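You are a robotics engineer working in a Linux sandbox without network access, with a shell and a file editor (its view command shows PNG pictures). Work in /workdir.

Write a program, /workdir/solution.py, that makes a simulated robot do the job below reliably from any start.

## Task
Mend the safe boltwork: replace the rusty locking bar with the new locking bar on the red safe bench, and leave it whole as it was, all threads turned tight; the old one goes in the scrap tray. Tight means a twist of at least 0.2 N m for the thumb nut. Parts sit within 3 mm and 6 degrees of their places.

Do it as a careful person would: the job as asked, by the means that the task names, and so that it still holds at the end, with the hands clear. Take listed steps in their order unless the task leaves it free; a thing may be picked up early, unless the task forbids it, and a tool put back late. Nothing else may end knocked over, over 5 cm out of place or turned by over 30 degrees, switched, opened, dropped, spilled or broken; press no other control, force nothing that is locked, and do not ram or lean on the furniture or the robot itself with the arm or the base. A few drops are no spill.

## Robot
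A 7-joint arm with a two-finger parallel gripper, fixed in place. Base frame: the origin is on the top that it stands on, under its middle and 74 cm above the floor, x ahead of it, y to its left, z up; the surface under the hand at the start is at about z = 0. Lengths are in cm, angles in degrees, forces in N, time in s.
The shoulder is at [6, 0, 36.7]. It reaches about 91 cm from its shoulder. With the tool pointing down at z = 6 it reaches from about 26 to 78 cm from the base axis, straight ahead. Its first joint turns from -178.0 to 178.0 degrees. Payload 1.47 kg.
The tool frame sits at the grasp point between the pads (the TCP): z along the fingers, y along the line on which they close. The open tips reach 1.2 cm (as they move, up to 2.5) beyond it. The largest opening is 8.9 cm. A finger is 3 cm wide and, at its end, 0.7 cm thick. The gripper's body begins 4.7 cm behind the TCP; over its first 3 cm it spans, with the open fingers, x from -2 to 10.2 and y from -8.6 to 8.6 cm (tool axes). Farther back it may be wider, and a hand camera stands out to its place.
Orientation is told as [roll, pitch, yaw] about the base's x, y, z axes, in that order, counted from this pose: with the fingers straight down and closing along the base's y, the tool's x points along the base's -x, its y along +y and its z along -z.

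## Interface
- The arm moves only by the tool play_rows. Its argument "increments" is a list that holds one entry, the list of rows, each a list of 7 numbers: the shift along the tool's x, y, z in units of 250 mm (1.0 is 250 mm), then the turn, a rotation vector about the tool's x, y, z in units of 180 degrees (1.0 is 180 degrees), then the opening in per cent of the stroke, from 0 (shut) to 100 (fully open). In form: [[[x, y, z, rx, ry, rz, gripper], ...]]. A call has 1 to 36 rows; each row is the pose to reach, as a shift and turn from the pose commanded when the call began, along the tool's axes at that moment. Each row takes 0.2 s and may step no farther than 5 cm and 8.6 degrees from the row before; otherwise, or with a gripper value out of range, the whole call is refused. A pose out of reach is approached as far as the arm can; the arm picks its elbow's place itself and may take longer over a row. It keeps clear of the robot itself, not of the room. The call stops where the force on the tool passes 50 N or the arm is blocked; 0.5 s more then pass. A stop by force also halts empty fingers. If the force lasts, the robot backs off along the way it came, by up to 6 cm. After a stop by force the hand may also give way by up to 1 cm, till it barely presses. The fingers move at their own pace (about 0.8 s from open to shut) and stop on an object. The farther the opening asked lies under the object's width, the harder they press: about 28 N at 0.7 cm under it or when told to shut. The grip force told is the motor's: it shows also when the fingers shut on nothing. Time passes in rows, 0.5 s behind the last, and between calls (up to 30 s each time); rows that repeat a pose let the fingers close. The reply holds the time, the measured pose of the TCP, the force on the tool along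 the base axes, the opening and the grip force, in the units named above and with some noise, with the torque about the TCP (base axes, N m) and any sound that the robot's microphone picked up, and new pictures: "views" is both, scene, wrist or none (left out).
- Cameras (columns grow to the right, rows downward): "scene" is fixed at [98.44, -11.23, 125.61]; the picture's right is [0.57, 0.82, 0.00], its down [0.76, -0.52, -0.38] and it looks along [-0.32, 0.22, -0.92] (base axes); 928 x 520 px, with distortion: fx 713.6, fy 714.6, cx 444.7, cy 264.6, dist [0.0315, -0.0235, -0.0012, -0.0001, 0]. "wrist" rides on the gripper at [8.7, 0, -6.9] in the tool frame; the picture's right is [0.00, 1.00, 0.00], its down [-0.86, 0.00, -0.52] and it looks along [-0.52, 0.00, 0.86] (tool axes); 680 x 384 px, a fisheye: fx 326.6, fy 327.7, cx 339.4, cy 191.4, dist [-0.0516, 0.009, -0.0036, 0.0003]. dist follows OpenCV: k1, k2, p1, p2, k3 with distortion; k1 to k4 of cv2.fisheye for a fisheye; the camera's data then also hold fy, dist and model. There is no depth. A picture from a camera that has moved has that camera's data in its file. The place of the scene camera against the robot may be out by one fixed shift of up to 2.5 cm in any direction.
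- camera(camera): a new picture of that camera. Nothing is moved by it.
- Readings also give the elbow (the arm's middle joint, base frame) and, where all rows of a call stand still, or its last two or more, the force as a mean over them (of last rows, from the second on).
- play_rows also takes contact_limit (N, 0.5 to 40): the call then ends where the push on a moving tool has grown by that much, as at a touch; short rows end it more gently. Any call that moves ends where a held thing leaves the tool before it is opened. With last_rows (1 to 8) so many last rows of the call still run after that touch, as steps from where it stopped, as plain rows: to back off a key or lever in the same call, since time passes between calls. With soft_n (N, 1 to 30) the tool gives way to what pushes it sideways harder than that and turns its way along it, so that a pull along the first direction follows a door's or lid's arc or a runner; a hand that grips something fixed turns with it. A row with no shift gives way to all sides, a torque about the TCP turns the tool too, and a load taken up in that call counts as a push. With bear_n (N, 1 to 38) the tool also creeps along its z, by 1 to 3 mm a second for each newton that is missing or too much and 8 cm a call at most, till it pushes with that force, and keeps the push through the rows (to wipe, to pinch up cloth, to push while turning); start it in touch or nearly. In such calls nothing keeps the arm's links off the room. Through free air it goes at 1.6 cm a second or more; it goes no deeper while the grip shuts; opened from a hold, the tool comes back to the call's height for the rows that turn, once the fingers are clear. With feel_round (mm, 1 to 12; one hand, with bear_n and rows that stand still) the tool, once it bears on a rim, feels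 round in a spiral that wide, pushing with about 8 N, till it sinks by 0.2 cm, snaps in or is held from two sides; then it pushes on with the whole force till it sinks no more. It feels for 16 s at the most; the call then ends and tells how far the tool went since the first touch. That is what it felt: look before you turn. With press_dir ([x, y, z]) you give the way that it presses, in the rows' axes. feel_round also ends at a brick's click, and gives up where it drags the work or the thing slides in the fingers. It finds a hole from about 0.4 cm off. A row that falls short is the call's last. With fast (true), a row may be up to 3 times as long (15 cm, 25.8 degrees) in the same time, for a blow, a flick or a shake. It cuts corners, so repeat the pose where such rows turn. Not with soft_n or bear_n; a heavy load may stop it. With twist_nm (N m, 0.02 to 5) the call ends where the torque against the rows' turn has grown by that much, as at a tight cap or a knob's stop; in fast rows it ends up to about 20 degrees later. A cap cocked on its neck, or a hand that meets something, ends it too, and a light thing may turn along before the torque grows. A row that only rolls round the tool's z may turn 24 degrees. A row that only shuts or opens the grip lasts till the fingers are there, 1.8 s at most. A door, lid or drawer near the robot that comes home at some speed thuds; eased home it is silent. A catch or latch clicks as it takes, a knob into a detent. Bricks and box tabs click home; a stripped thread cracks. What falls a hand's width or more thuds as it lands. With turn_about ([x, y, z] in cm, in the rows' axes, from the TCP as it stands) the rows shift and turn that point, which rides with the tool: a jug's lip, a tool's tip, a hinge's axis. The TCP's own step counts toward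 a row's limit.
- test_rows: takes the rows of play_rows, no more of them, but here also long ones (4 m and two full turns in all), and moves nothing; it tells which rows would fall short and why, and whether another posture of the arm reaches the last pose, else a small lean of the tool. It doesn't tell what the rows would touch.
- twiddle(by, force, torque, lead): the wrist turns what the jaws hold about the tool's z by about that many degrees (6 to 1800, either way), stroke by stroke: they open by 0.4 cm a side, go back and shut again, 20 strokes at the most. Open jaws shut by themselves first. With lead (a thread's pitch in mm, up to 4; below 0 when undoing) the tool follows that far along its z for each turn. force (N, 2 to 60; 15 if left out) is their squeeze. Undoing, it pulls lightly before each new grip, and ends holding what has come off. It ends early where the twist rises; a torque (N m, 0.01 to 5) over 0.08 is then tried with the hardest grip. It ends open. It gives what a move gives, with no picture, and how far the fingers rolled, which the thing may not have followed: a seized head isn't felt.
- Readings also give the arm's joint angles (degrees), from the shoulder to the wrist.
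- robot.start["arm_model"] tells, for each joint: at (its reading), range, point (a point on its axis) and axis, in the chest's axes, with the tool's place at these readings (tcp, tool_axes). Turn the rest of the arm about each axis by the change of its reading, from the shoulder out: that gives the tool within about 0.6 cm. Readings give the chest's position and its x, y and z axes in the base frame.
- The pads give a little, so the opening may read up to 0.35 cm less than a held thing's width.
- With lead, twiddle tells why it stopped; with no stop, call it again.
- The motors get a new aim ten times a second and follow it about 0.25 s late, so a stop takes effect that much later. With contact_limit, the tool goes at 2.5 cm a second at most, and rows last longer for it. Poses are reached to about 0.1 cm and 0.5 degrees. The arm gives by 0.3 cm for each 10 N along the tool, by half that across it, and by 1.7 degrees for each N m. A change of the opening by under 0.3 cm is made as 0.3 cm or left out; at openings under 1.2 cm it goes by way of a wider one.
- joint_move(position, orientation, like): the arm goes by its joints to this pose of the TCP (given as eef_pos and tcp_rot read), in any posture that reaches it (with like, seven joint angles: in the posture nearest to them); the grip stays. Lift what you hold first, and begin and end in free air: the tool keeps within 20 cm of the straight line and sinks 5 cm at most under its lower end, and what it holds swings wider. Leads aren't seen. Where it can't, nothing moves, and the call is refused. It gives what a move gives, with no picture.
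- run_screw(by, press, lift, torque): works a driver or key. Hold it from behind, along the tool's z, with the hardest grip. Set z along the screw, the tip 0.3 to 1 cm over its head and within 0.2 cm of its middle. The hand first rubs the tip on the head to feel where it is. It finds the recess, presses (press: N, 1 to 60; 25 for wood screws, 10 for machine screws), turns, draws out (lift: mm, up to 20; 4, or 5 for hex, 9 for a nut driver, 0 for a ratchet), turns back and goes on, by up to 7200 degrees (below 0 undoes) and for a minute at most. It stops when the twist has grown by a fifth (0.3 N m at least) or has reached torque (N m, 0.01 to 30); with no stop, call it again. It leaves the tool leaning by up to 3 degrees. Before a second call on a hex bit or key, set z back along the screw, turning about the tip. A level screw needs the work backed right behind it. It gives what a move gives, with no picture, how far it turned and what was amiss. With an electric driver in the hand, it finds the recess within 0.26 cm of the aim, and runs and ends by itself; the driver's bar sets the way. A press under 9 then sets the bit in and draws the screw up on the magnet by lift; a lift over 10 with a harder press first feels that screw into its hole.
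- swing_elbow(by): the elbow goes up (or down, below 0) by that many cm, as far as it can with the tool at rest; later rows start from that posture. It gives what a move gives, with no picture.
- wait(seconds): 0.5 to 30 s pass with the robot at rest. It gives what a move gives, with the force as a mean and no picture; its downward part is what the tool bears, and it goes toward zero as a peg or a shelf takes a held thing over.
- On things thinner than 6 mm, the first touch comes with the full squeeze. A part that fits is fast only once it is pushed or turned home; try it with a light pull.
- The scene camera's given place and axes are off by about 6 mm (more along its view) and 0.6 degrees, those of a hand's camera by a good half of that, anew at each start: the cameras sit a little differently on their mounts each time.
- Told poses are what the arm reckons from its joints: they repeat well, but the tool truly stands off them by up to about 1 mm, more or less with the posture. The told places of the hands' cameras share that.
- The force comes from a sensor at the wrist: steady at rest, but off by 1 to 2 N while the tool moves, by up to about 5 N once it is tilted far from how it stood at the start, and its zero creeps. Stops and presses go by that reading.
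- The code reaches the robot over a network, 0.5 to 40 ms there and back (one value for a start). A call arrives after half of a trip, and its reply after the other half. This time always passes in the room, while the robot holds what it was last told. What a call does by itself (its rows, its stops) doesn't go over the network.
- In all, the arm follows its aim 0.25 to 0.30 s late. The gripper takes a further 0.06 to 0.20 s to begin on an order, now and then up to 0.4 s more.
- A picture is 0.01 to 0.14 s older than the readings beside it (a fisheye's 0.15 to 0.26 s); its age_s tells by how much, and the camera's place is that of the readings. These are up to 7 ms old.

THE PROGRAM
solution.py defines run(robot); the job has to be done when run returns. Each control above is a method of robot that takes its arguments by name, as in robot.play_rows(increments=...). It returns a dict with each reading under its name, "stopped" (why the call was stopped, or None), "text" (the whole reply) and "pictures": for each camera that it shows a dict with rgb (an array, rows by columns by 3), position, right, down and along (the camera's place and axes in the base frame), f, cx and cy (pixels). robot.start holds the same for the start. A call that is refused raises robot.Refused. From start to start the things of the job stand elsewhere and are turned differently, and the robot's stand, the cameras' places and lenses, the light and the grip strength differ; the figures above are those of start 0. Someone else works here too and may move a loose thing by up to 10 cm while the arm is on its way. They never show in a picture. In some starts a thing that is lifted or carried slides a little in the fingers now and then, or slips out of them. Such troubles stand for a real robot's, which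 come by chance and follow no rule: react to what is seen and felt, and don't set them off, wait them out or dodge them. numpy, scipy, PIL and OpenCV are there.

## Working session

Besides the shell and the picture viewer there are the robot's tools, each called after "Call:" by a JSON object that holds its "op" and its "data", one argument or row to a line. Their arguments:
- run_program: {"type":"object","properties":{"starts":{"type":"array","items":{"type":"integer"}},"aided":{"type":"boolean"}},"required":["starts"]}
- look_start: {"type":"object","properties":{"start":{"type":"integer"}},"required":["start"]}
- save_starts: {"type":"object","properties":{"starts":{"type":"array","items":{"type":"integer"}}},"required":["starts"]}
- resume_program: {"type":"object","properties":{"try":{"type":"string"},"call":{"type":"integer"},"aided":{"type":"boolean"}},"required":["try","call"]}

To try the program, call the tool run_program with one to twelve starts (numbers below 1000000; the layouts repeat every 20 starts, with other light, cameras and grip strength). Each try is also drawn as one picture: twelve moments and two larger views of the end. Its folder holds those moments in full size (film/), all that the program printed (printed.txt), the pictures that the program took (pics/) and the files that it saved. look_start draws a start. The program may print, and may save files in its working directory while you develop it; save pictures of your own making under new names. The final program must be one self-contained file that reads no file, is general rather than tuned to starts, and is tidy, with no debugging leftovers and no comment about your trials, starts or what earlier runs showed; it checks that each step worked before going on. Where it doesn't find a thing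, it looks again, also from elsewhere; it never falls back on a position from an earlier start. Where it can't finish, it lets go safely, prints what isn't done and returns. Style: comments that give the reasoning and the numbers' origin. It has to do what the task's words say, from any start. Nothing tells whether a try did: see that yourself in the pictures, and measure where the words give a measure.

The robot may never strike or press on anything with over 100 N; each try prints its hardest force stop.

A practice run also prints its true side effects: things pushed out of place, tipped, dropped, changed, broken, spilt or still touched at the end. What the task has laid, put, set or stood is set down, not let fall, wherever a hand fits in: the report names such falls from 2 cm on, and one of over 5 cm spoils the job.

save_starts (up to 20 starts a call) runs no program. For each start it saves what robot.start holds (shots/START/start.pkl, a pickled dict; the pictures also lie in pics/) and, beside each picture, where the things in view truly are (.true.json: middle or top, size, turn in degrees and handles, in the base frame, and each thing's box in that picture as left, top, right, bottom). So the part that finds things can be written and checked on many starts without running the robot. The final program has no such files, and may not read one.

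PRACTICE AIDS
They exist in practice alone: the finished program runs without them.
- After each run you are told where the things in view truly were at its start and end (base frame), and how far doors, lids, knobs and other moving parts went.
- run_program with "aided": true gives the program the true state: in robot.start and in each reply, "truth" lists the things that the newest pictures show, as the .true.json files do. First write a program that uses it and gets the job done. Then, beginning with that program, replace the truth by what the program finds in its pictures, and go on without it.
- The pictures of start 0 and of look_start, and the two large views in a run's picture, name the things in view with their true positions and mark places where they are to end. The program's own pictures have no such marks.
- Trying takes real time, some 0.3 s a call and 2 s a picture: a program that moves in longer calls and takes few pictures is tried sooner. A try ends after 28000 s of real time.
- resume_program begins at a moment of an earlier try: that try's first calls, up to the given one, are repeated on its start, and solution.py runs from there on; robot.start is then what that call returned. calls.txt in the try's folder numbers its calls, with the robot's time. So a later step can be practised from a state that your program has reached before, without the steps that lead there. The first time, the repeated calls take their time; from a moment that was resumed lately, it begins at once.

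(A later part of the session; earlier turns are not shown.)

View /workdir/tmp/m.png

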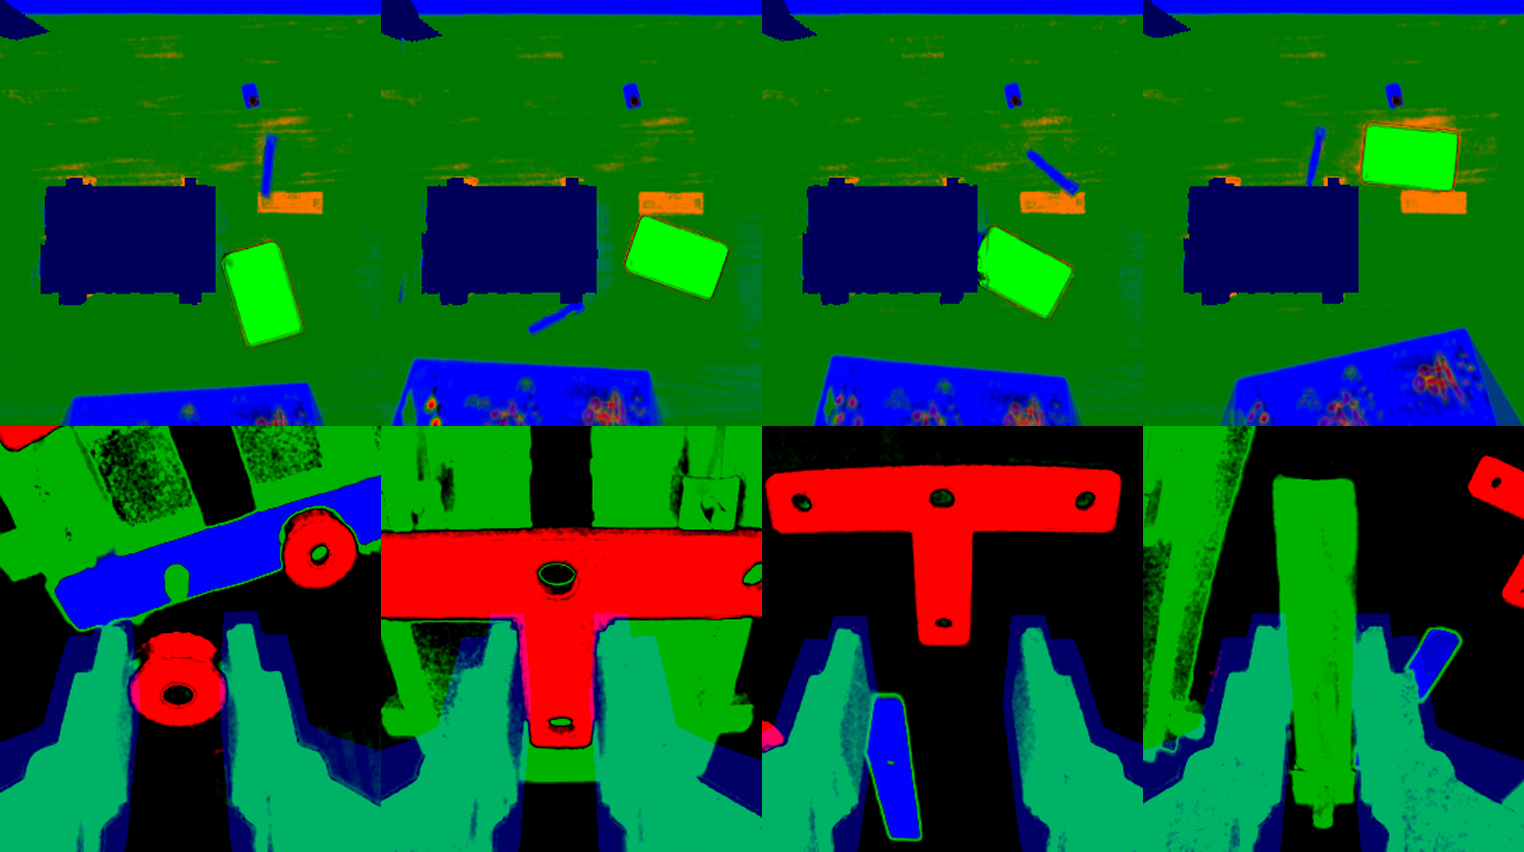

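```bash
cd /workdir && ls && ls src tmp runs && cat src/a_geometry.py
```

```text
pics
runs
shots
solution.py
src
start0
tmp
runs:
002_start0
003_start0
004_start0
005_start0
005_start1
005_start2
005_start3
005_start4
005_start5
005_start6
005_start7
005_start8
005_start9
006_start10
006_start12
006_start15
006_start16
006_start17
006_start18

src:
a_geometry.py
b_vision.py

tmp:
base0.py
base1.py
base2.py
cal.pk
col.py
data.py
geo.py
lib.py
m.png
m2.png
mont.py
pk.py
scene0.png
scene12.png
scene16.png
scene4.png
scene8.png
t1.py
t2.py
t3.py
t4.py
tab.py
wrist0.png
wrist12.png
wrist16.png
wrist4.png
wrist8.png
"""Mend the safe boltwork: exchange the rusty locking bar for the new one.

The leaflet builds the boltwork up as bars, bolt carrier, guide strap, thumb
nuts.  So nuts, strap and carrier come off and are parked on the bench, the
rusty bar goes to the scrap tray, and the new bar and the parked parts go in.

Every part is found in the hand camera's pictures just before it is gripped,
measured again between the fingers before it is fitted, and looked at once
more after it has been let go.

Units are cm, degrees, N and N m.  A pose is a 4 x 4 matrix.  The case frame
has its origin on the bench under the middle of the guide strap, x along the
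bars toward their tips and z up.
"""
import copy
import itertools

import cv2
import numpy as np
from scipy.spatial.transform import Rotation

# ------------------------------------------------------------------ poses

UP = np.array([0.0, 0.0, 1.0])
inv = np.linalg.inv
norm = np.linalg.norm


def pose(position=(0, 0, 0), rotvec=(0, 0, 0)):
    result = np.eye(4)
    result[:3, :3] = cv2.Rodrigues(np.radians(np.asarray(rotvec, float)))[0]
    result[:3, 3] = position
    return result


def shift(x=0.0, y=0.0, z=0.0):
    return pose((x, y, z))


def turn(x=0.0, y=0.0, z=0.0):
    return pose(rotvec=(x, y, z))


def apply(frame, points):
    return np.asarray(points, float) @ frame[:3, :3].T + frame[:3, 3]


def moved_to(frame, position):
    result = frame.copy()
    result[:3, 3] = position
    return result


def at_height(frame, z):
    return moved_to(frame, (frame[0, 3], frame[1, 3], z))


def rotvec_of(frame):
    return Rotation.from_matrix(frame[:3, :3]).as_rotvec(degrees=True)


def yaw_of(frame):
    return np.degrees(np.arctan2(frame[1, 0], frame[0, 0]))


def tilt_of(frame):
    """The angle between a frame's z axis and the vertical."""
    return np.degrees(np.arccos(np.clip(frame[2, 2], -1, 1)))


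def wrap(angle):
    return (angle + 180) % 360 - 180


def ramp(value, low, high):
    return np.clip((value - low) / (high - low), 0, 1)


class Trouble(Exception):
    """A step has not worked; the message says what was seen or felt."""


# ----------------------------------------------------------------- shapes


def circle(radius, x=0.0, y=0.0, sides=24):
    angles = np.arange(sides) * 2 * np.pi / sides
    return np.c_[x + radius * np.cos(angles), y + radius * np.sin(angles)]


def polygon(corners, step=0.35):
    """An outline in short pieces, since the fisheye bends long edges."""
    corners = np.array(corners, float)
    return np.vstack([np.linspace(a, b, int(np.ceil(norm(b - a) / step)), endpoint=False)
                      for a, b in zip(corners, np.roll(corners, -1, 0))])


def rectangle(x0, x1, y0, y1, step=0.35):
    return polygon([(x0, y0), (x1, y0), (x1, y1), (x0, y1)], step)


class Solid:
    """A body made of prisms, as far as needed to draw it and trace its outline."""

    def __init__(self, colour=None):
        self.colour = colour
        self.points = np.zeros((0, 3))
        self.normals = np.zeros((0, 3))
        self.centres = np.zeros((0, 3))
        self.edges = np.zeros((0, 4), int)  # from, to, own face, face beyond
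        self.caps = []                      # the faces that close a prism's ends
        self.patches = []                   # (loops, face of each) that never overlap

    def prism(self, outline, levels, holes=(), frame=np.eye(4), scales=None):
        """Adds an anticlockwise outline drawn out through the given heights."""
        scales = np.ones(len(levels)) if scales is None else scales
        owner, tops, bottoms = {}, [], []

        def face(loops):
            corners = self.points[loops[0]]
            normal = np.cross(corners, np.roll(corners, -1, 0)).sum(0)
            index = len(self.normals)
            self.normals = np.vstack([self.normals, normal / norm(normal)])
            self.centres = np.vstack([self.centres, corners.mean(0)])
            for loop in loops:
                owner.update({edge: index for edge in zip(loop, np.roll(loop, -1))})
            return index

        for ring in [outline] + [hole[::-1] for hole in holes]:
            grid = len(self.points) + np.arange(len(levels) * len(ring)).reshape(len(levels), -1)
            layers = [np.c_[ring * s, np.full(len(ring), z)] for z, s in zip(levels, scales)]
            self.points = np.vstack([self.points, apply(frame, np.vstack(layers))])
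            after = np.roll(grid, -1, 1)
            quads = np.stack([grid[:-1], after[:-1], after[1:], grid[1:]], -1).reshape(-1, 4)
            self.patches.append((quads, [face([quad]) for quad in quads]))
            tops.append(grid[-1])
            bottoms.append(grid[0, ::-1])
        for loops in (tops, bottoms):
            self.caps.append(face(loops))
            self.patches.append((loops, self.caps[-1:] * len(loops)))
        self.edges = np.vstack([self.edges, [(a, b, f, owner[b, a]) for (a, b), f in owner.items()]])
        return self

    def box(self, x0, x1, y0, y1, z0, z1, step=2.0):
        levels = np.linspace(z0, z1, int(np.ceil((z1 - z0) / step)) + 1)
        return self.prism(rectangle(x0, x1, y0, y1, step), levels)

    def shown(self, eye):
        """Which faces show the body's colour to a camera at this place."""
        rays = self.centres - eye[:3, 3]
        rays /= norm(rays, axis=1, keepdims=True)
        facing = np.sum(rays * self.normals, 1)
        return facing < 0, rays - 2 * facing[:, None] * self.normals


# The parts' sizes were measured in rectified pictures of the hand camera.
# Nut and plates have their origin in their lower face, the carrier's at its
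# middle hole; a bar has it on its axis, halfway from the head to the tip.
NUT_RADIUS, NUT_HEIGHT, PLATE = 1.3, 1.6, 0.7
STUDS_Y = (-2.5, 2.5)
BAR_HALF, PIN_X = 5.4, -4.4
TRAY_HALF, TRAY_RIM, TRAY_FLOOR, TRAY_WALL = (8.0, 5.0), 2.4, 0.4, 0.4

NUT = Solid("brass").prism(circle(NUT_RADIUS, sides=36), [0.4, 0.8, 1.2, NUT_HEIGHT], [circle(0.44)])
STRAP = Solid("blue").prism(rectangle(-1.1, 1.1, -7.2, 7.2), [0, PLATE],
                            [circle(0.5, y=y) for y in STUDS_Y])
CARRIER = Solid("brass").prism(
    polygon([(1.1, -6.2), (1.1, 6.2), (-1.1, 6.2), (-1.1, 1), (-6.2, 1), (-6.2, -1),
             (-1.1, -1), (-1.1, -6.2)]), [0, PLATE],
    [circle(0.52, x, y) for x, y in [(0, -5), (0, 0), (0, 5), (-5.2, 0)]])
TRAY = Solid("red").box(-TRAY_HALF[0], TRAY_HALF[0], -TRAY_HALF[1], TRAY_HALF[1], 0, TRAY_RIM, 0.6)


def bar_solid(colour):
    """Square head, round shank with a chamfered tip, and the pin on the head."""
    levels = np.r_[np.linspace(PIN_X + 1, BAR_HALF - 0.3, 15), BAR_HALF]
    bar = Solid(colour).box(-BAR_HALF, PIN_X + 1, -1, 1, -1, 1, 0.25)
    bar.prism(circle(1.0, sides=40), levels, frame=turn(y=90), scales=[1] * 15 + [0.8])
    return bar.prism(circle(0.35, PIN_X, sides=16), np.linspace(1, 2.3, 6))


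NEW_BAR, RUSTY_BAR = bar_solid("steel"), bar_solid("rust")

# Where the parts sit in the case frame.
NUT_SEATS = [shift(0, y, 8.0) for y in STUDS_Y]
STRAP_SEAT = shift(0, 0, 7.3)
CARRIER_SEAT = shift(-7.6, 0, 7.2)
BAR_SEAT = shift(-3.2, 0, 6.2)


def both_sides(x0, x1, y0, y1, z0, z1):
    return [(x0, x1, y0, y1, z0, z1), (x0, x1, -y1, -y0, z0, z1)]


# What stays of the boltwork, as boxes (x0, x1, y0, y1, z0, z1) in the case frame.
CASE_FLOOR, CASE_TOP, PIN_TOP, STUD_TOP = 4.2, 9.6, 8.5, 9.3
CASE_SHELL = [
    (-26.0, 2.4, -9.0, 9.0, 3.3, CASE_FLOOR),         # door plate with its hinges
    *both_sides(-23.7, 1.1, 7.2, 7.8, 4.2, 6.9),      # side walls
    (-23.7, -23.2, -7.8, 7.8, 4.2, 6.9),              # rear wall
    *both_sides(-1.1, 1.1, 1.1, 3.9, 4.2, 7.3),       # front wall, slotted for the bars
    *both_sides(-1.1, 1.1, 6.1, 7.8, 4.2, 7.3),
    (-22.7, -17.8, -4.2, 4.2, 4.2, 7.2),              # lock
    *both_sides(-3.2, -0.6, 8.4, 10.5, 4.0, 5.7),     # clamps
    *both_sides(-22.2, -19.6, 8.4, 10.5, 4.0, 5.7),
]
CASE_FEET = both_sides(-3.3, -0.5, 6.0, 10.5, 0, 4.0) + both_sides(-22.3, -19.5, 6.0, 10.5, 0, 4.0)
CASE_WORKS = [
    *both_sides(-8.6, 2.2, 4.0, 6.0, 5.7, 6.6),       # outer bars, roughly round
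    *both_sides(-8.6, 2.2, 4.5, 5.5, 5.2, 7.2),
    *both_sides(-8.6, -6.6, 4.0, 6.0, 5.2, 7.2),      # their heads and pins
    *both_sides(-8.0, -7.2, 4.6, 5.4, 7.2, PIN_TOP),
    *both_sides(-0.4, 0.4, 2.1, 2.9, 7.3, STUD_TOP),  # studs
    *both_sides(-6.0, -5.4, 1.1, 7.2, 4.2, 5.6),      # notched rib
    (-8.7, -5.4, -6.2, 6.2, 4.2, 5.2),                # bed of the heads
    (-9.2, -8.7, -6.2, 6.2, 4.2, 6.4),                # stop behind the heads
    (-16.9, -11.9, -0.8, 0.8, 4.2, 7.2),              # crank disc and its pin
    (-16.5, -12.3, -2.3, 2.3, 4.2, 7.2),
    (-13.2, -12.4, -0.4, 0.4, 7.2, PIN_TOP),
]
CASE = Solid()
for extent in CASE_SHELL:
    CASE.box(*extent)
CRANK = Solid().prism(circle(2.5, -14.4), [6.0, 7.2])

# One finger with its linkage, from the middle of the pad's front edge.
FINGER = Solid().prism(
    polygon([(0, 0), (7.4, 0), (7.4, 5.3), (6.5, 5.3), (4.3, 1.8), (3.9, 1.3), (1, 1.3), (1, 0.7), (0, 0.7)], 1.0),
    [-1.55, 0, 1.55], frame=turn(y=90))


def fingertip(width):
    """How far the tips reach past the TCP: 1.2 when open, swinging out on 5.5 cm links."""
    return np.sqrt(5.5 ** 2 - (width / 2 - 0.89) ** 2) - 3.0
```

```bash
cd /workdir && cat src/b_vision.py && cat tmp/lib.py tmp/data.py
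```

```text
# ----------------------------------------------------------------- seeing


class View:
    """One picture with its camera; `hidden` marks pixels that tell nothing."""

    # Log of red and of blue over green for the bench's wood under neutral light.
    WOOD = np.array([0.175, -0.305])

    def __init__(self, picture, wood=WOOD, correction=np.eye(4)):
        self.picture, self.wood = picture, wood
        self.rgb = np.asarray(picture["rgb"], np.float32)
        self.told = np.eye(4)
        self.told[:3] = np.array([picture[k] for k in ("right", "down", "along", "position")], float).T
        self.camera = self.told @ correction
        self.tool = None
        self.colours = {}
        rows, columns = np.indices(self.rgb.shape[:2])
        # The fisheye's image circle is as wide as its picture.
        outside = np.hypot(columns - picture["cx"], rows - picture["cy"]) > picture["cx"] - 6
        self.hidden = outside & (picture.get("model") == "fisheye")

    def pixels(self, local):
        """Columns and rows of points given in the camera's axes (OpenCV's lens models)."""
        lens = self.picture
        k = lens.get("dist", np.zeros(5))
        x, y, z = local[..., 0], local[..., 1], local[..., 2]
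        if lens.get("model") == "fisheye":
            radius = np.hypot(x, y) + 1e-9
            angle = np.minimum(np.arctan2(radius, z), 1.9)
            scale = angle * np.polyval([k[3], k[2], k[1], k[0], 1], angle ** 2) / radius
            u, v = x * scale, y * scale
        else:
            x, y = (np.clip(c / np.maximum(z, 1e-3), -1, 1) for c in (x, y))
            r2 = x * x + y * y
            scale = np.polyval([k[4], k[1], k[0], 1], r2)
            u = x * scale + 2 * k[2] * x * y + k[3] * (r2 + 2 * x * x)
            v = y * scale + k[2] * (r2 + 2 * y * y) + 2 * k[3] * x * y
        return np.stack([lens["cx"] + lens["f"] * u, lens["cy"] + lens.get("fy", lens["f"]) * v], -1)

    def project(self, points):
        return self.pixels(apply(inv(self.camera), points))

    def chroma(self):
        smooth = np.log(cv2.GaussianBlur(self.rgb, (0, 0), 0.7) + 4)  # 4 tames the grain in the dark
        return smooth[..., [0, 2]] - smooth[..., [1]]

    def colour(self, name):
        """How much each pixel looks like a material, from 0 to 1.

        Against the wood, which cancels the camera's cast, the (red, blue)
        chromas are: strap (-.45, .68), brass (.05, -.38), rust (.32, .01),
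        tray (.62, .25), steel and paper (-.13, .22), the bar's rest (.05, -.06).
        """
        if not self.colours:
            red, blue = np.moveaxis(self.chroma() - np.float32(self.wood), -1, 0)
            lit = ramp(self.rgb.max(-1), 22, 38)
            self.colours.update({
                "blue": ramp(blue - red, 0.55, 0.95) * ramp(blue, 0.3, 0.5),
                "brass": ramp(-blue, 0.08, 0.26) * lit,
                "rust": ramp(red, 0.08, 0.24) * ramp(blue, 0.2, 0.1) * ramp(blue, -0.25, -0.12),
                "red": ramp(red + blue, 0.35, 0.6) * ramp(red, 0.15, 0.3),
                "steel": ramp(blue - red, 0.07, 0.27) * ramp(blue - red, 0.8, 0.6) * ramp(red, -0.32, -0.24),
                "wood": ramp(np.hypot(red, blue), 0.2, 0.12) * lit,
                "rest": ramp(red - blue, 0.03, 0.1) * ramp(np.hypot(red, blue), 0.3, 0.2),
            })
        return self.colours[name]

    def faces(self, solid, place):
        """The faces that show a solid's colour.  Polished steel is grey only
        where it mirrors what is above; elsewhere it takes the bench's colour."""
        facing, mirrored = solid.shown(inv(place) @ self.camera)
        if solid.colour == "steel":
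            return facing & (mirrored @ place[2, :3] > 0.05)
        return facing

    def mask(self, solid, place, grow=0):
        shown = self.faces(solid, place)
        corners = np.round(self.project(apply(place, solid.points)) * 16).astype(np.int32)
        mask = np.zeros(self.hidden.shape, np.uint8)
        for loops, faces in solid.patches:
            drawn = [corners[loops[i]] for i in np.flatnonzero(shown[faces])]
            if drawn:
                cv2.fillPoly(mask, drawn, 1, shift=4)
        return cv2.dilate(mask, np.ones((2 * grow + 1,) * 2, np.uint8)) > 0

    def behind(self, solid, place, grow=2):
        """The same view, less what this solid covers."""
        view = copy.copy(self)
        view.hidden = self.hidden | self.mask(solid, place, grow)
        return view


def sample(image, pixels, border=0.0):
    pixels = np.asarray(pixels, np.float32)
    grid = pixels if pixels.ndim == 3 else pixels[None]
    values = cv2.remap(np.asarray(image, np.float32), grid, None, cv2.INTER_LINEAR,
                       borderMode=cv2.BORDER_CONSTANT, borderValue=border)
    return values if pixels.ndim == 3 else values[0]


def match_outline(view, solid, place, reach):
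    """Looks up to `reach` pixels to either side of a solid's edges for the true ones.

    Returns points of the solid, the edge's normal at each, and where the
    edge was found along that normal.
    """
    shown = view.faces(solid, place)
    own, beyond = shown[solid.edges[:, 2]], shown[solid.edges[:, 3]]
    # Rims between two shown faces differ in shade only; they join in once the fit is close.
    rims = beyond & np.isin(solid.edges[:, 2], solid.caps) & (reach <= 3) & (solid.colour in ("brass", "blue"))
    used = own & (rims | ~beyond)
    edges, rims = solid.edges[used], rims[used]
    if not len(edges):
        return np.zeros((0, 3)), np.zeros((0, 2)), np.zeros(0)
    points = solid.points[edges[:, :2]].mean(1)
    ends = view.project(apply(place, solid.points[edges[:, :2]]))
    along = ends[:, 1] - ends[:, 0]
    normals = np.c_[-along[:, 1], along[:, 0]] / (norm(along, axis=1, keepdims=True) + 1e-9)
    middles = view.project(apply(place, points))

    def profile(image, offsets, border=0.0):
        return sample(image, middles[:, None] + offsets[..., None] * normals[:, None], border)

    # The colour's fall over 2 px on either side, in half-pixel steps; nearer falls count more.
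    offsets = np.arange(-reach - 2, reach + 2.1, 0.5)
    fall = cv2.filter2D(profile(view.colour(solid.colour), offsets), -1,
                        np.float32([[1, 1, 1, 1, 0, -1, -1, -1, -1]]) / 4)[:, 4:-4]
    raw = profile(view.rgb, offsets)
    fall[rims] = norm(raw[rims, 2:-6] - raw[rims, 6:-2], axis=-1) / 50
    fall *= profile(view.hidden, offsets[4:-4], 1.0) < 0.01
    best = np.argmax(fall * np.exp(-0.5 * (offsets[4:-4] / reach) ** 2), 1)
    found = offsets[4:-4][best]
    good = (fall[np.arange(len(best)), best] > 0.25) & (np.abs(found) < reach)
    good &= rims | (profile(view.mask(solid, place), np.array([2.0]))[:, 0] < 0.5)
    good &= sample(view.hidden, middles, 1.0) < 0.01

    # Colour ratios pull an edge toward its darker side, so the last word goes
    # to the place where the raw pixels are halfway between the two sides.
    raw = profile(view.rgb, found[:, None] + np.arange(-2.5, 2.6, 0.5))
    contrast = raw[:, :1] - raw[:, -1:]
    inside = np.sum((raw - raw[:, -1:]) * contrast, -1) / (np.sum(contrast ** 2, -1) + 1)
    found = found + 0.5 * np.clip(inside, 0, 1).sum(1) - 2.75
    return points[good], normals[good], (np.sum(middles * normals, 1) + found)[good]


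def fit_outlines(scene, spread, reaches):
    """Robust least squares of outlines onto edges, with a shrinking search.

    scene(x) lists (view, its camera, solid, its place) for the parameters x,
    which are expected to be zero, give or take `spread`.
    """
    spread = np.asarray(spread, float)
    x = np.zeros(len(spread))
    for reach in reaches:
        matches = []
        for view, camera, solid, place in scene(x):
            view.camera = camera
            matches.append(match_outline(view, solid, place, reach))

        def misses(at):
            return np.concatenate([
                np.sum(view.pixels(apply(inv(camera) @ place, points)) * normals, 1) - found
                for (view, camera, _, place), (points, normals, found) in zip(scene(at), matches)])

        miss = misses(x)
        slopes = np.stack([(misses(x + 0.01 * step) - miss) / 0.01 for step in np.diag(spread)], 1)
        change = np.zeros(len(x))
        for _ in range(6):
            # Cauchy weights; neighbouring points err alike, so each counts as good to 2 px only.
            weights = 0.25 / (1 + ((miss + slopes @ change) / (0.3 * reach)) ** 2)
            change = -np.linalg.solve((slopes.T * weights) @ slopes + np.eye(len(x)),
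                                      (slopes.T * weights) @ miss + x / spread)
        x = x + change * spread
    return x


def fit_pose(views, solid, guess, spread, reaches=(8, 6, 4, 3, 2), axes=np.eye(4)):
    """Refines a solid's pose.  `spread` says how far it may have shifted along
    and turned about the given axes, the turns being about its own origin."""
    pivot = moved_to(axes, guess[:3, 3])

    def place(x):
        return pivot @ pose(x[:3], x[3:]) @ inv(pivot) @ guess

    return place(fit_outlines(lambda x: [(v, v.camera, solid, place(x)) for v in views], spread, reaches))


def likeness(views, solid, place):
    """The share of a solid's colour inside its outline less that just outside: 1 at best."""
    inner, outer = [], []
    for view in views:
        colour, body = view.colour(solid.colour), view.mask(solid, place)
        inner.append(colour[body & ~view.hidden])
        outer.append(colour[view.mask(solid, place, 4) & ~body & ~view.hidden])
    inner, outer = np.concatenate(inner), np.concatenate(outer)
    return float(inner.mean() - outer.mean()) if min(len(inner), len(outer)) > 30 else 0.0


class Plan:
    """A level rectangle in some frame, onto which views are rectified."""

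    def __init__(self, frame, x_range, y_range, cell):
        self.frame, self.cell = frame, cell
        self.xs, self.ys = np.arange(*x_range, cell), np.arange(*y_range, cell)
        self.grid = np.stack(np.meshgrid(self.xs, self.ys), -1)

    def layers(self, views, colours, z):
        """Each colour's mean over the views that show a cell, and whether any does."""
        points = apply(self.frame, np.dstack([self.grid, np.full(self.grid.shape[:2], z)]))
        sums, count = np.zeros((len(colours),) + points.shape[:2], np.float32), 0
        for view in views:
            pixels = view.project(points)
            seen = sample(view.hidden, pixels, 1.0) < 0.01
            sums += [sample(view.colour(name), pixels) * seen for name in colours]
            count = count + seen
        return np.float32(sums / np.maximum(count, 1)), count > 0

    def stencil(self, outlines, yaw, radius):
        half = int(radius / self.cell)
        image = np.zeros((2 * half + 1,) * 2, np.uint8)
        for outline in outlines:
            corners = outline @ turn(z=yaw)[:2, :2].T / self.cell + half
            cv2.fillPoly(image, [np.round(corners * 16).astype(np.int32)], 1, shift=4)
        return image

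    def search(self, terms, yaws, radius, count=1):
        """The best places for a pattern, as (score, pose), at least 3 cm apart.

        Each term is (layer, outlines, weight): the layer's mean under the outlines counts so much.
        """
        best = np.full(self.grid.shape[:2], -np.inf)
        best_yaw = np.zeros(best.shape)
        for yaw in yaws:
            score = 0
            for layer, outlines, weight in terms:
                stencil = np.float32(self.stencil(outlines, yaw, radius))
                score = score + weight * cv2.filter2D(layer, -1, stencil / stencil.sum(),
                                                      borderType=cv2.BORDER_CONSTANT)
            best_yaw[score > best] = yaw
            best = np.maximum(best, score)
        found = []
        for _ in range(count):
            cell = np.unravel_index(np.argmax(best), best.shape)
            found.append((float(best[cell]), self.frame @ pose((*self.grid[cell], 0), (0, 0, best_yaw[cell]))))
            best[norm(self.grid - self.grid[cell], axis=-1) < 3] = -np.inf
        return found


def find_case(view):
    """The case's rough pose from the blue strap with the brass T behind it, or None."""
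    plan = Plan(np.eye(4), (-60, 95), (-95, 95), 0.4)
    (blue, brass), _ = plan.layers([view], ["blue", "brass"], STRAP_SEAT[2, 3] + PLATE)
    strap_ends = [rectangle(-0.8, 0.8, 4.2, 7), rectangle(-0.8, 0.8, -7, -4.2)]
    tee = [rectangle(-8.4, -6.8, -6, 6), rectangle(-16, -8, -0.8, 0.8)]
    gaps = [rectangle(-5.8, -2.5, -6, 6), rectangle(-16, -10, 3.5, 6), rectangle(-16, -10, -6, -3.5)]
    score, case = plan.search([(blue, strap_ends, 0.5), (brass, tee, 0.5), (blue + brass, gaps, -1)],
                              range(0, 360, 5), 18)[0]
    return (case if score > 0.5 else None), score


def calibrate(views, case):
    """Fits the case's pose and the hand camera's true place on its mount together.

    The two can be told apart because the views are turned and tilted against each other.
    """
    seated = [(STRAP, STRAP_SEAT), (CARRIER, CARRIER_SEAT)] + [(NUT, seat) for seat in NUT_SEATS]

    def unpack(x):
        return case @ pose(x[:3], (0, 0, x[3])), pose(x[4:7], x[7:])

    def scene(x):
        frame, correction = unpack(x)
        return [(view, view.told @ correction, solid, frame @ seat) for view in views for solid, seat in seated]

    # The mount is said to be off by some 3.5 mm and 0.35 degrees.
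    return unpack(fit_outlines(scene, [1, 1, 0.1, 3] + [0.4] * 3 + [0.5] * 3, (20, 14, 9, 6, 4, 3, 2, 2)))

import glob
exec(''.join(open(f).read() for f in sorted(glob.glob('/workdir/src/[a-z]_*.py'))))
from data import *
np.set_printoptions(precision=2,suppress=True,linewidth=200)
def overlay(v,items,crop=None,sc=3):
    im=cv2.resize(v.rgb.astype(np.uint8),None,fx=sc,fy=sc,interpolation=cv2.INTER_CUBIC)
    h=cv2.resize(v.hidden.astype(np.uint8),None,fx=sc,fy=sc,interpolation=cv2.INTER_NEAREST)
    cv2.drawContours(im,cv2.findContours(h,cv2.RETR_LIST,cv2.CHAIN_APPROX_NONE)[0],-1,(255,0,255),1)
    for solid,place in items:
        sh=v.faces(solid,place);E=solid.edges
        for e,c in ((E[sh[E[:,2]]&sh[E[:,3]]&(np.sum(solid.normals[E[:,2]]*solid.normals[E[:,3]],1)<.5)],(0,255,255)),(E[sh[E[:,2]]&~sh[E[:,3]]],(0,255,0))):
            for q in (v.project(apply(place,solid.points[e[:,:2]].mean(1)))+.5)*sc-.5: cv2.circle(im,tuple(int(round(t)) for t in q),1 if sc>2 else 0,c,-1)
    if crop is not None:
        if len(crop)==2:
            c=v.project(items[0][1][:3,3]).astype(int);x=int(np.clip(c[0]-crop[0]//2,0,v.rgb.shape[1]-crop[0]));y=int(np.clip(c[1]-crop[1]//2,0,v.rgb.shape[0]-crop[1]));crop=(x,y,x+crop[0],y+crop[1])
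        im=im[int(crop[1]*sc):int(crop[3]*sc),int(crop[0]*sc):int(crop[2]*sc)]
    return im
def truecase(i):
    t=truth(i)['strap'];return pose((*t['centre'][:2],0),(0,0,t['yaw']))
CAL=pickle.load(open('/workdir/tmp/cal.pk','rb'))
def mk(p,i,wood=View.WOOD):
    v=View(p,wood,CAL[i][1]);l=p['last'];w=l['width']
    T=np.eye(4);T[:3,:3]=Rotation.from_euler('xyz',l['tcp_rot'],degrees=True).as_matrix()@np.diag([-1,1,-1]);T[:3,3]=l['eef_pos'];v.tool=T
    for a in (0,180): v=v.behind(FINGER,T@turn(z=a)@shift(0,w/2,fingertip(w)))
    return v
def woodof(i):
    v=mk(load(i,'*_over')[1],i);c=v.chroma()[~v.hidden];w=View.WOOD
    for r in (.15,.08): w=np.median(c[norm(c-w,axis=1)<r],0)
    return w
import glob,pickle,numpy as np,cv2
RUNS={int(d.split('start')[1]):d for d in glob.glob('/workdir/runs/00[56]_start*')}
def load(d,pat):
    d=RUNS.get(d,d);out=[]
    for f in sorted(glob.glob(f'{d}/{pat}.pkl')):
        x=pickle.load(open(f,'rb'));p=dict(list(x['r']['pictures'].values())[0]);p['truth']=x['r'].get('truth');p['last']=x['last'];p['name']=f;out.append(p)
    return out
def truth(i):
    T=[]
    for p in load(i,'*'): T+=[t for t in p['truth'] if 'centre' in t]
    g=lambda n,f=lambda t:True:([t for t in T if t['name']==n and f(t)]+[None])[0]
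    return dict(strap=g('guide strap'),bar=g('locking bar',lambda t:t['centre'][2]<5),tray=g('scrap tray'),leaflet=g('leaflet'))
def mont(ims,cols,out='/workdir/tmp/m.png',sc=1):
    ims=[cv2.resize(np.ascontiguousarray(i if i.ndim==3 else np.dstack([i]*3)).astype(np.uint8),None,fx=sc,fy=sc,interpolation=cv2.INTER_CUBIC if sc>1 else cv2.INTER_AREA) for i in ims]
    H=max(i.shape[0] for i in ims);W=max(i.shape[1] for i in ims)
    ims=[np.pad(i,((0,H-i.shape[0]),(0,W-i.shape[1]),(0,0))) for i in ims]
    while len(ims)%cols: ims.append(ims[0]*0)
    cv2.imwrite(out,np.vstack([np.hstack(ims[i:i+cols]) for i in range(0,len(ims),cols)])[...,::-1])
```

```bash
cd /workdir && cat tmp/base1.py tmp/base2.py; cat tmp/t1.py; cat tmp/t4.py
```

```text
import numpy as np, cv2, pickle
from scipy.spatial.transform import Rotation as Rot
R0=np.diag([-1.,1,-1])
def rz(a): return Rot.from_euler('z',a,degrees=True).as_matrix()
def ry(a): return Rot.from_euler('y',a,degrees=True).as_matrix()
def rx(a): return Rot.from_euler('x',a,degrees=True).as_matrix()
def wrap(a): return (a+180)%360-180
def tip(w): return 1.2+np.sqrt(5.5**2-(w/2-0.89)**2)-4.204
class Arm:
    def __init__(s,robot):
        s.r=robot; s.last=robot.start; s.grip=min(100,s.last['width']/8.9*100); s.n=0; s.sync()
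        if s.last['grip_force']>5: s.grip=max(0,(s.last['width']-.8)/8.9*100)
    def sync(s): s.cp,s.cR=s.p,s.R
    @property
    def p(s): return np.array(s.last['eef_pos'],float)
    @property
    def R(s): return Rot.from_euler('xyz',s.last['tcp_rot'],degrees=True).as_matrix()@R0
    def call(s,name,**k):
        s.last=getattr(s.r,name)(**k); return s.last
    def extra(s):
        return [l[:150] for l in s.last['text'].split('\n') if not l.startswith(('joints allow','stopped')) and l.split(':')[0] not in ('time_s','eef_pos','tcp_rot','ft_force','ft_torque','width','grip_force','joint angles','elbow','chest position','chest axes')]
    def show(s,tag=''):
        l=s.last; print(tag,'t',l['time_s'],l['eef_pos'],'err',np.round(s.p-s.cp,2),np.round(Rot.from_matrix(s.R@s.cR.T).as_rotvec(degrees=True),1),'F',l['ft_force'],'T',l['ft_torque'],'w',l['width'],l['grip_force'],'J',np.round(l['joint angles']).astype(int),(l['stopped'] or '').replace('the force on the tool changed by as much as was asked','TOUCH').replace("; the commanded pose now lies on the row's line, as far along as the tool got",''),s.extra() or '')
    def move(s,p=None,R=None,w=None,step=4.0,turn=8.,hold=0,**k):
        p=s.cp if p is None else np.array(p,float); R=s.cR if R is None else R
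        if w is not None: s.grip=float(np.clip(w/8.9*100,0,100))
        while True:
            d=s.cR.T@(p-s.cp); rv=Rot.from_matrix(s.cR.T@R).as_rotvec(degrees=True)
            n=int(max(1,np.ceil(np.linalg.norm(d)/step),np.ceil(np.linalg.norm(rv)/turn)))
            rows=[[*(d*i/n/25),*(rv*i/n/180),s.grip] for i in range(1,n+1)]
            rows+=[rows[-1]]*hold; rows=rows[:36]
            s.call('play_rows',increments=[[[float(v) for v in r] for r in rows]],**k)
            s.cp=s.cp+s.cR@np.array(rows[-1][:3])*25; s.cR=s.cR@Rot.from_rotvec(np.array(rows[-1][3:6])*np.pi).as_matrix()
            if s.last['stopped'] or 'out of reach' in s.last['text']: s.sync(); return s.last
            if n<=36: return s.last
    def jmove(s,p,R):
        e=Rot.from_matrix(R@R0).as_euler('xyz',degrees=True);b=np.degrees(np.arctan2(p[1],p[0]-6))
        s.call('joint_move',position=[float(v) for v in p],orientation=[float(v) for v in e],like=[float(b),10,0,100,0,80,float(wrap(b-e[2]+180))]); s.cp,s.cR=np.array(p,float),R
    def pic(s,name='',cam='wrist'):
        r=s.r.camera(camera=cam); s.n+=1
        pickle.dump(dict(r=dict(r),last={k:v for k,v in s.last.items() if k!='pictures'}),open(f'{s.n:03d}_{name}.pkl','wb'))
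        return r
def pose(yaw,lean=(0,0)):
    return Rot.from_rotvec([lean[0],lean[1],0],degrees=True).as_matrix()@rz(yaw)@R0
def split(R):
    ax=np.cross([0,0,-1.],R[:,2]);n=np.linalg.norm(ax)
    lean=ax/max(n,1e-9)*np.degrees(np.arctan2(n,-R[2,2]))
    M=Rot.from_rotvec(-lean,degrees=True).as_matrix()@R@R0
    return np.degrees(np.arctan2(M[1,0],M[0,0])),lean[:2]
def bearing(p): return np.degrees(np.arctan2(p[1],p[0]-6))
def stretch(p,R):
    d=np.array(p)-24.68*R[:,2]-[6,0,36.7];al=d@R[:,2]
    return np.hypot(al,np.linalg.norm(d-al*R[:,2])-7.6)
def go(s,p,R,w=None,hold=2):
    p=np.array(p,float)
    if w is not None: s.grip=float(np.clip(w/8.9*100,0,100))
    y0,l0=split(s.cR);y1,l1=split(R);p0=s.cp.copy()
    j7=s.last['joint angles'][6];f0=-j7+wrap(y0-bearing(p0)-180+j7);f1=wrap(y1-bearing(p)-180)
    dy=f1-f0+wrap(bearing(p)-bearing(p0))
    n=int(max(1,np.ceil(np.linalg.norm(p-p0)/4),np.ceil((abs(dy)+np.linalg.norm(l1-l0))/8)))
    P=[(p0+(p-p0)*t,pose(y0+dy*t,l0+(l1-l0)*t)) for t in np.arange(1,n+1)/n];P+=[P[-1]]*hold
    for i in range(0,len(P),18):
        rows=[[*map(float,s.cR.T@(q-s.cp)/25),*map(float,Rot.from_matrix(s.cR.T@Q).as_rotvec()/np.pi),s.grip] for q,Q in P[i:i+18]]
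        s.call('play_rows',increments=[rows]);s.cp,s.cR=P[i:i+18][-1]
        if s.last['stopped'] or 'out of reach' in s.last['text']: s.show('SHORT');s.sync();return
def view(P,yaw,off,lean0=(0,0)):
    b=np.radians(bearing(P))
    for t in range(0,60,2):
        R=pose(yaw,np.array(lean0)+t*np.array([np.sin(b),-np.cos(b)]));p=P-R@np.array(off,float)
        if p[2]<13.5: p=p-R[:,2]*(13.5-p[2])/-R[2,2]
        if stretch(p,R)<63: break
    return p,R
from lib import *
import time
out={}
for i in sorted(RUNS):
    T=truecase(i);t0=time.time()
    c0,s0=find_case(View(pickle.load(open(f'../shots/{i}/start.pkl','rb'))['pictures']['scene']))
    c1,s1=find_case(View(load(i,'*_over')[0]));t1=time.time()
    vs=[View(p) for p in load(i,'*_cal')]
    c2,D=calibrate(vs,c1);out[i]=(c2,D)
    e=lambda c:np.r_[(inv(T)@c)[:3,3],yaw_of(inv(T)@c)]
    print(i,f'{s0:.2f} {s1:.2f}',e(c0),e(c1),'fit',e(c2),D[:3,3],rotvec_of(D),f'{t1-t0:.1f} {time.time()-t1:.1f}')
    if i==0: mont([overlay(v,[(STRAP,c2@STRAP_SEAT),(CARRIER,c2@CARRIER_SEAT)]+[(NUT,c2@s) for s in NUT_SEATS],(170,0,470,290)) for v in (vs[1],vs[4])],2)
pickle.dump(out,open('cal.pk','wb'))
from lib import *
ims=[]
for i in (5,9,16,18):
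    w=woodof(i);case=CAL[i][0]
    vs=[mk(p,i,w).behind(CASE,case) for p in load(i,'*_over')]
    pl=Plan(at_height(case,0),(-36,32),(-42,34),.25)
    L,seen=pl.layers(vs,['wood','steel','rest','red'],0.5)
    ims.append(np.dstack([L[2]*255,L[0]*120+L[3]*255,L[1]*255+~seen*90]).clip(0,255))
w=woodof(0);d='../runs/003_start0'
r=[]
for p in load(d,'012*')+load(d,'030*')+load(d,'032*')+load('../runs/004_start0','005*'):
    v=mk(p,0,w);r.append((np.dstack([v.colour('brass'),v.colour('steel')*.7,v.colour('blue')+v.hidden*.4]).clip(0,1)*255)[80:,204:476])
mont(ims+r,4,sc=1.4)
```

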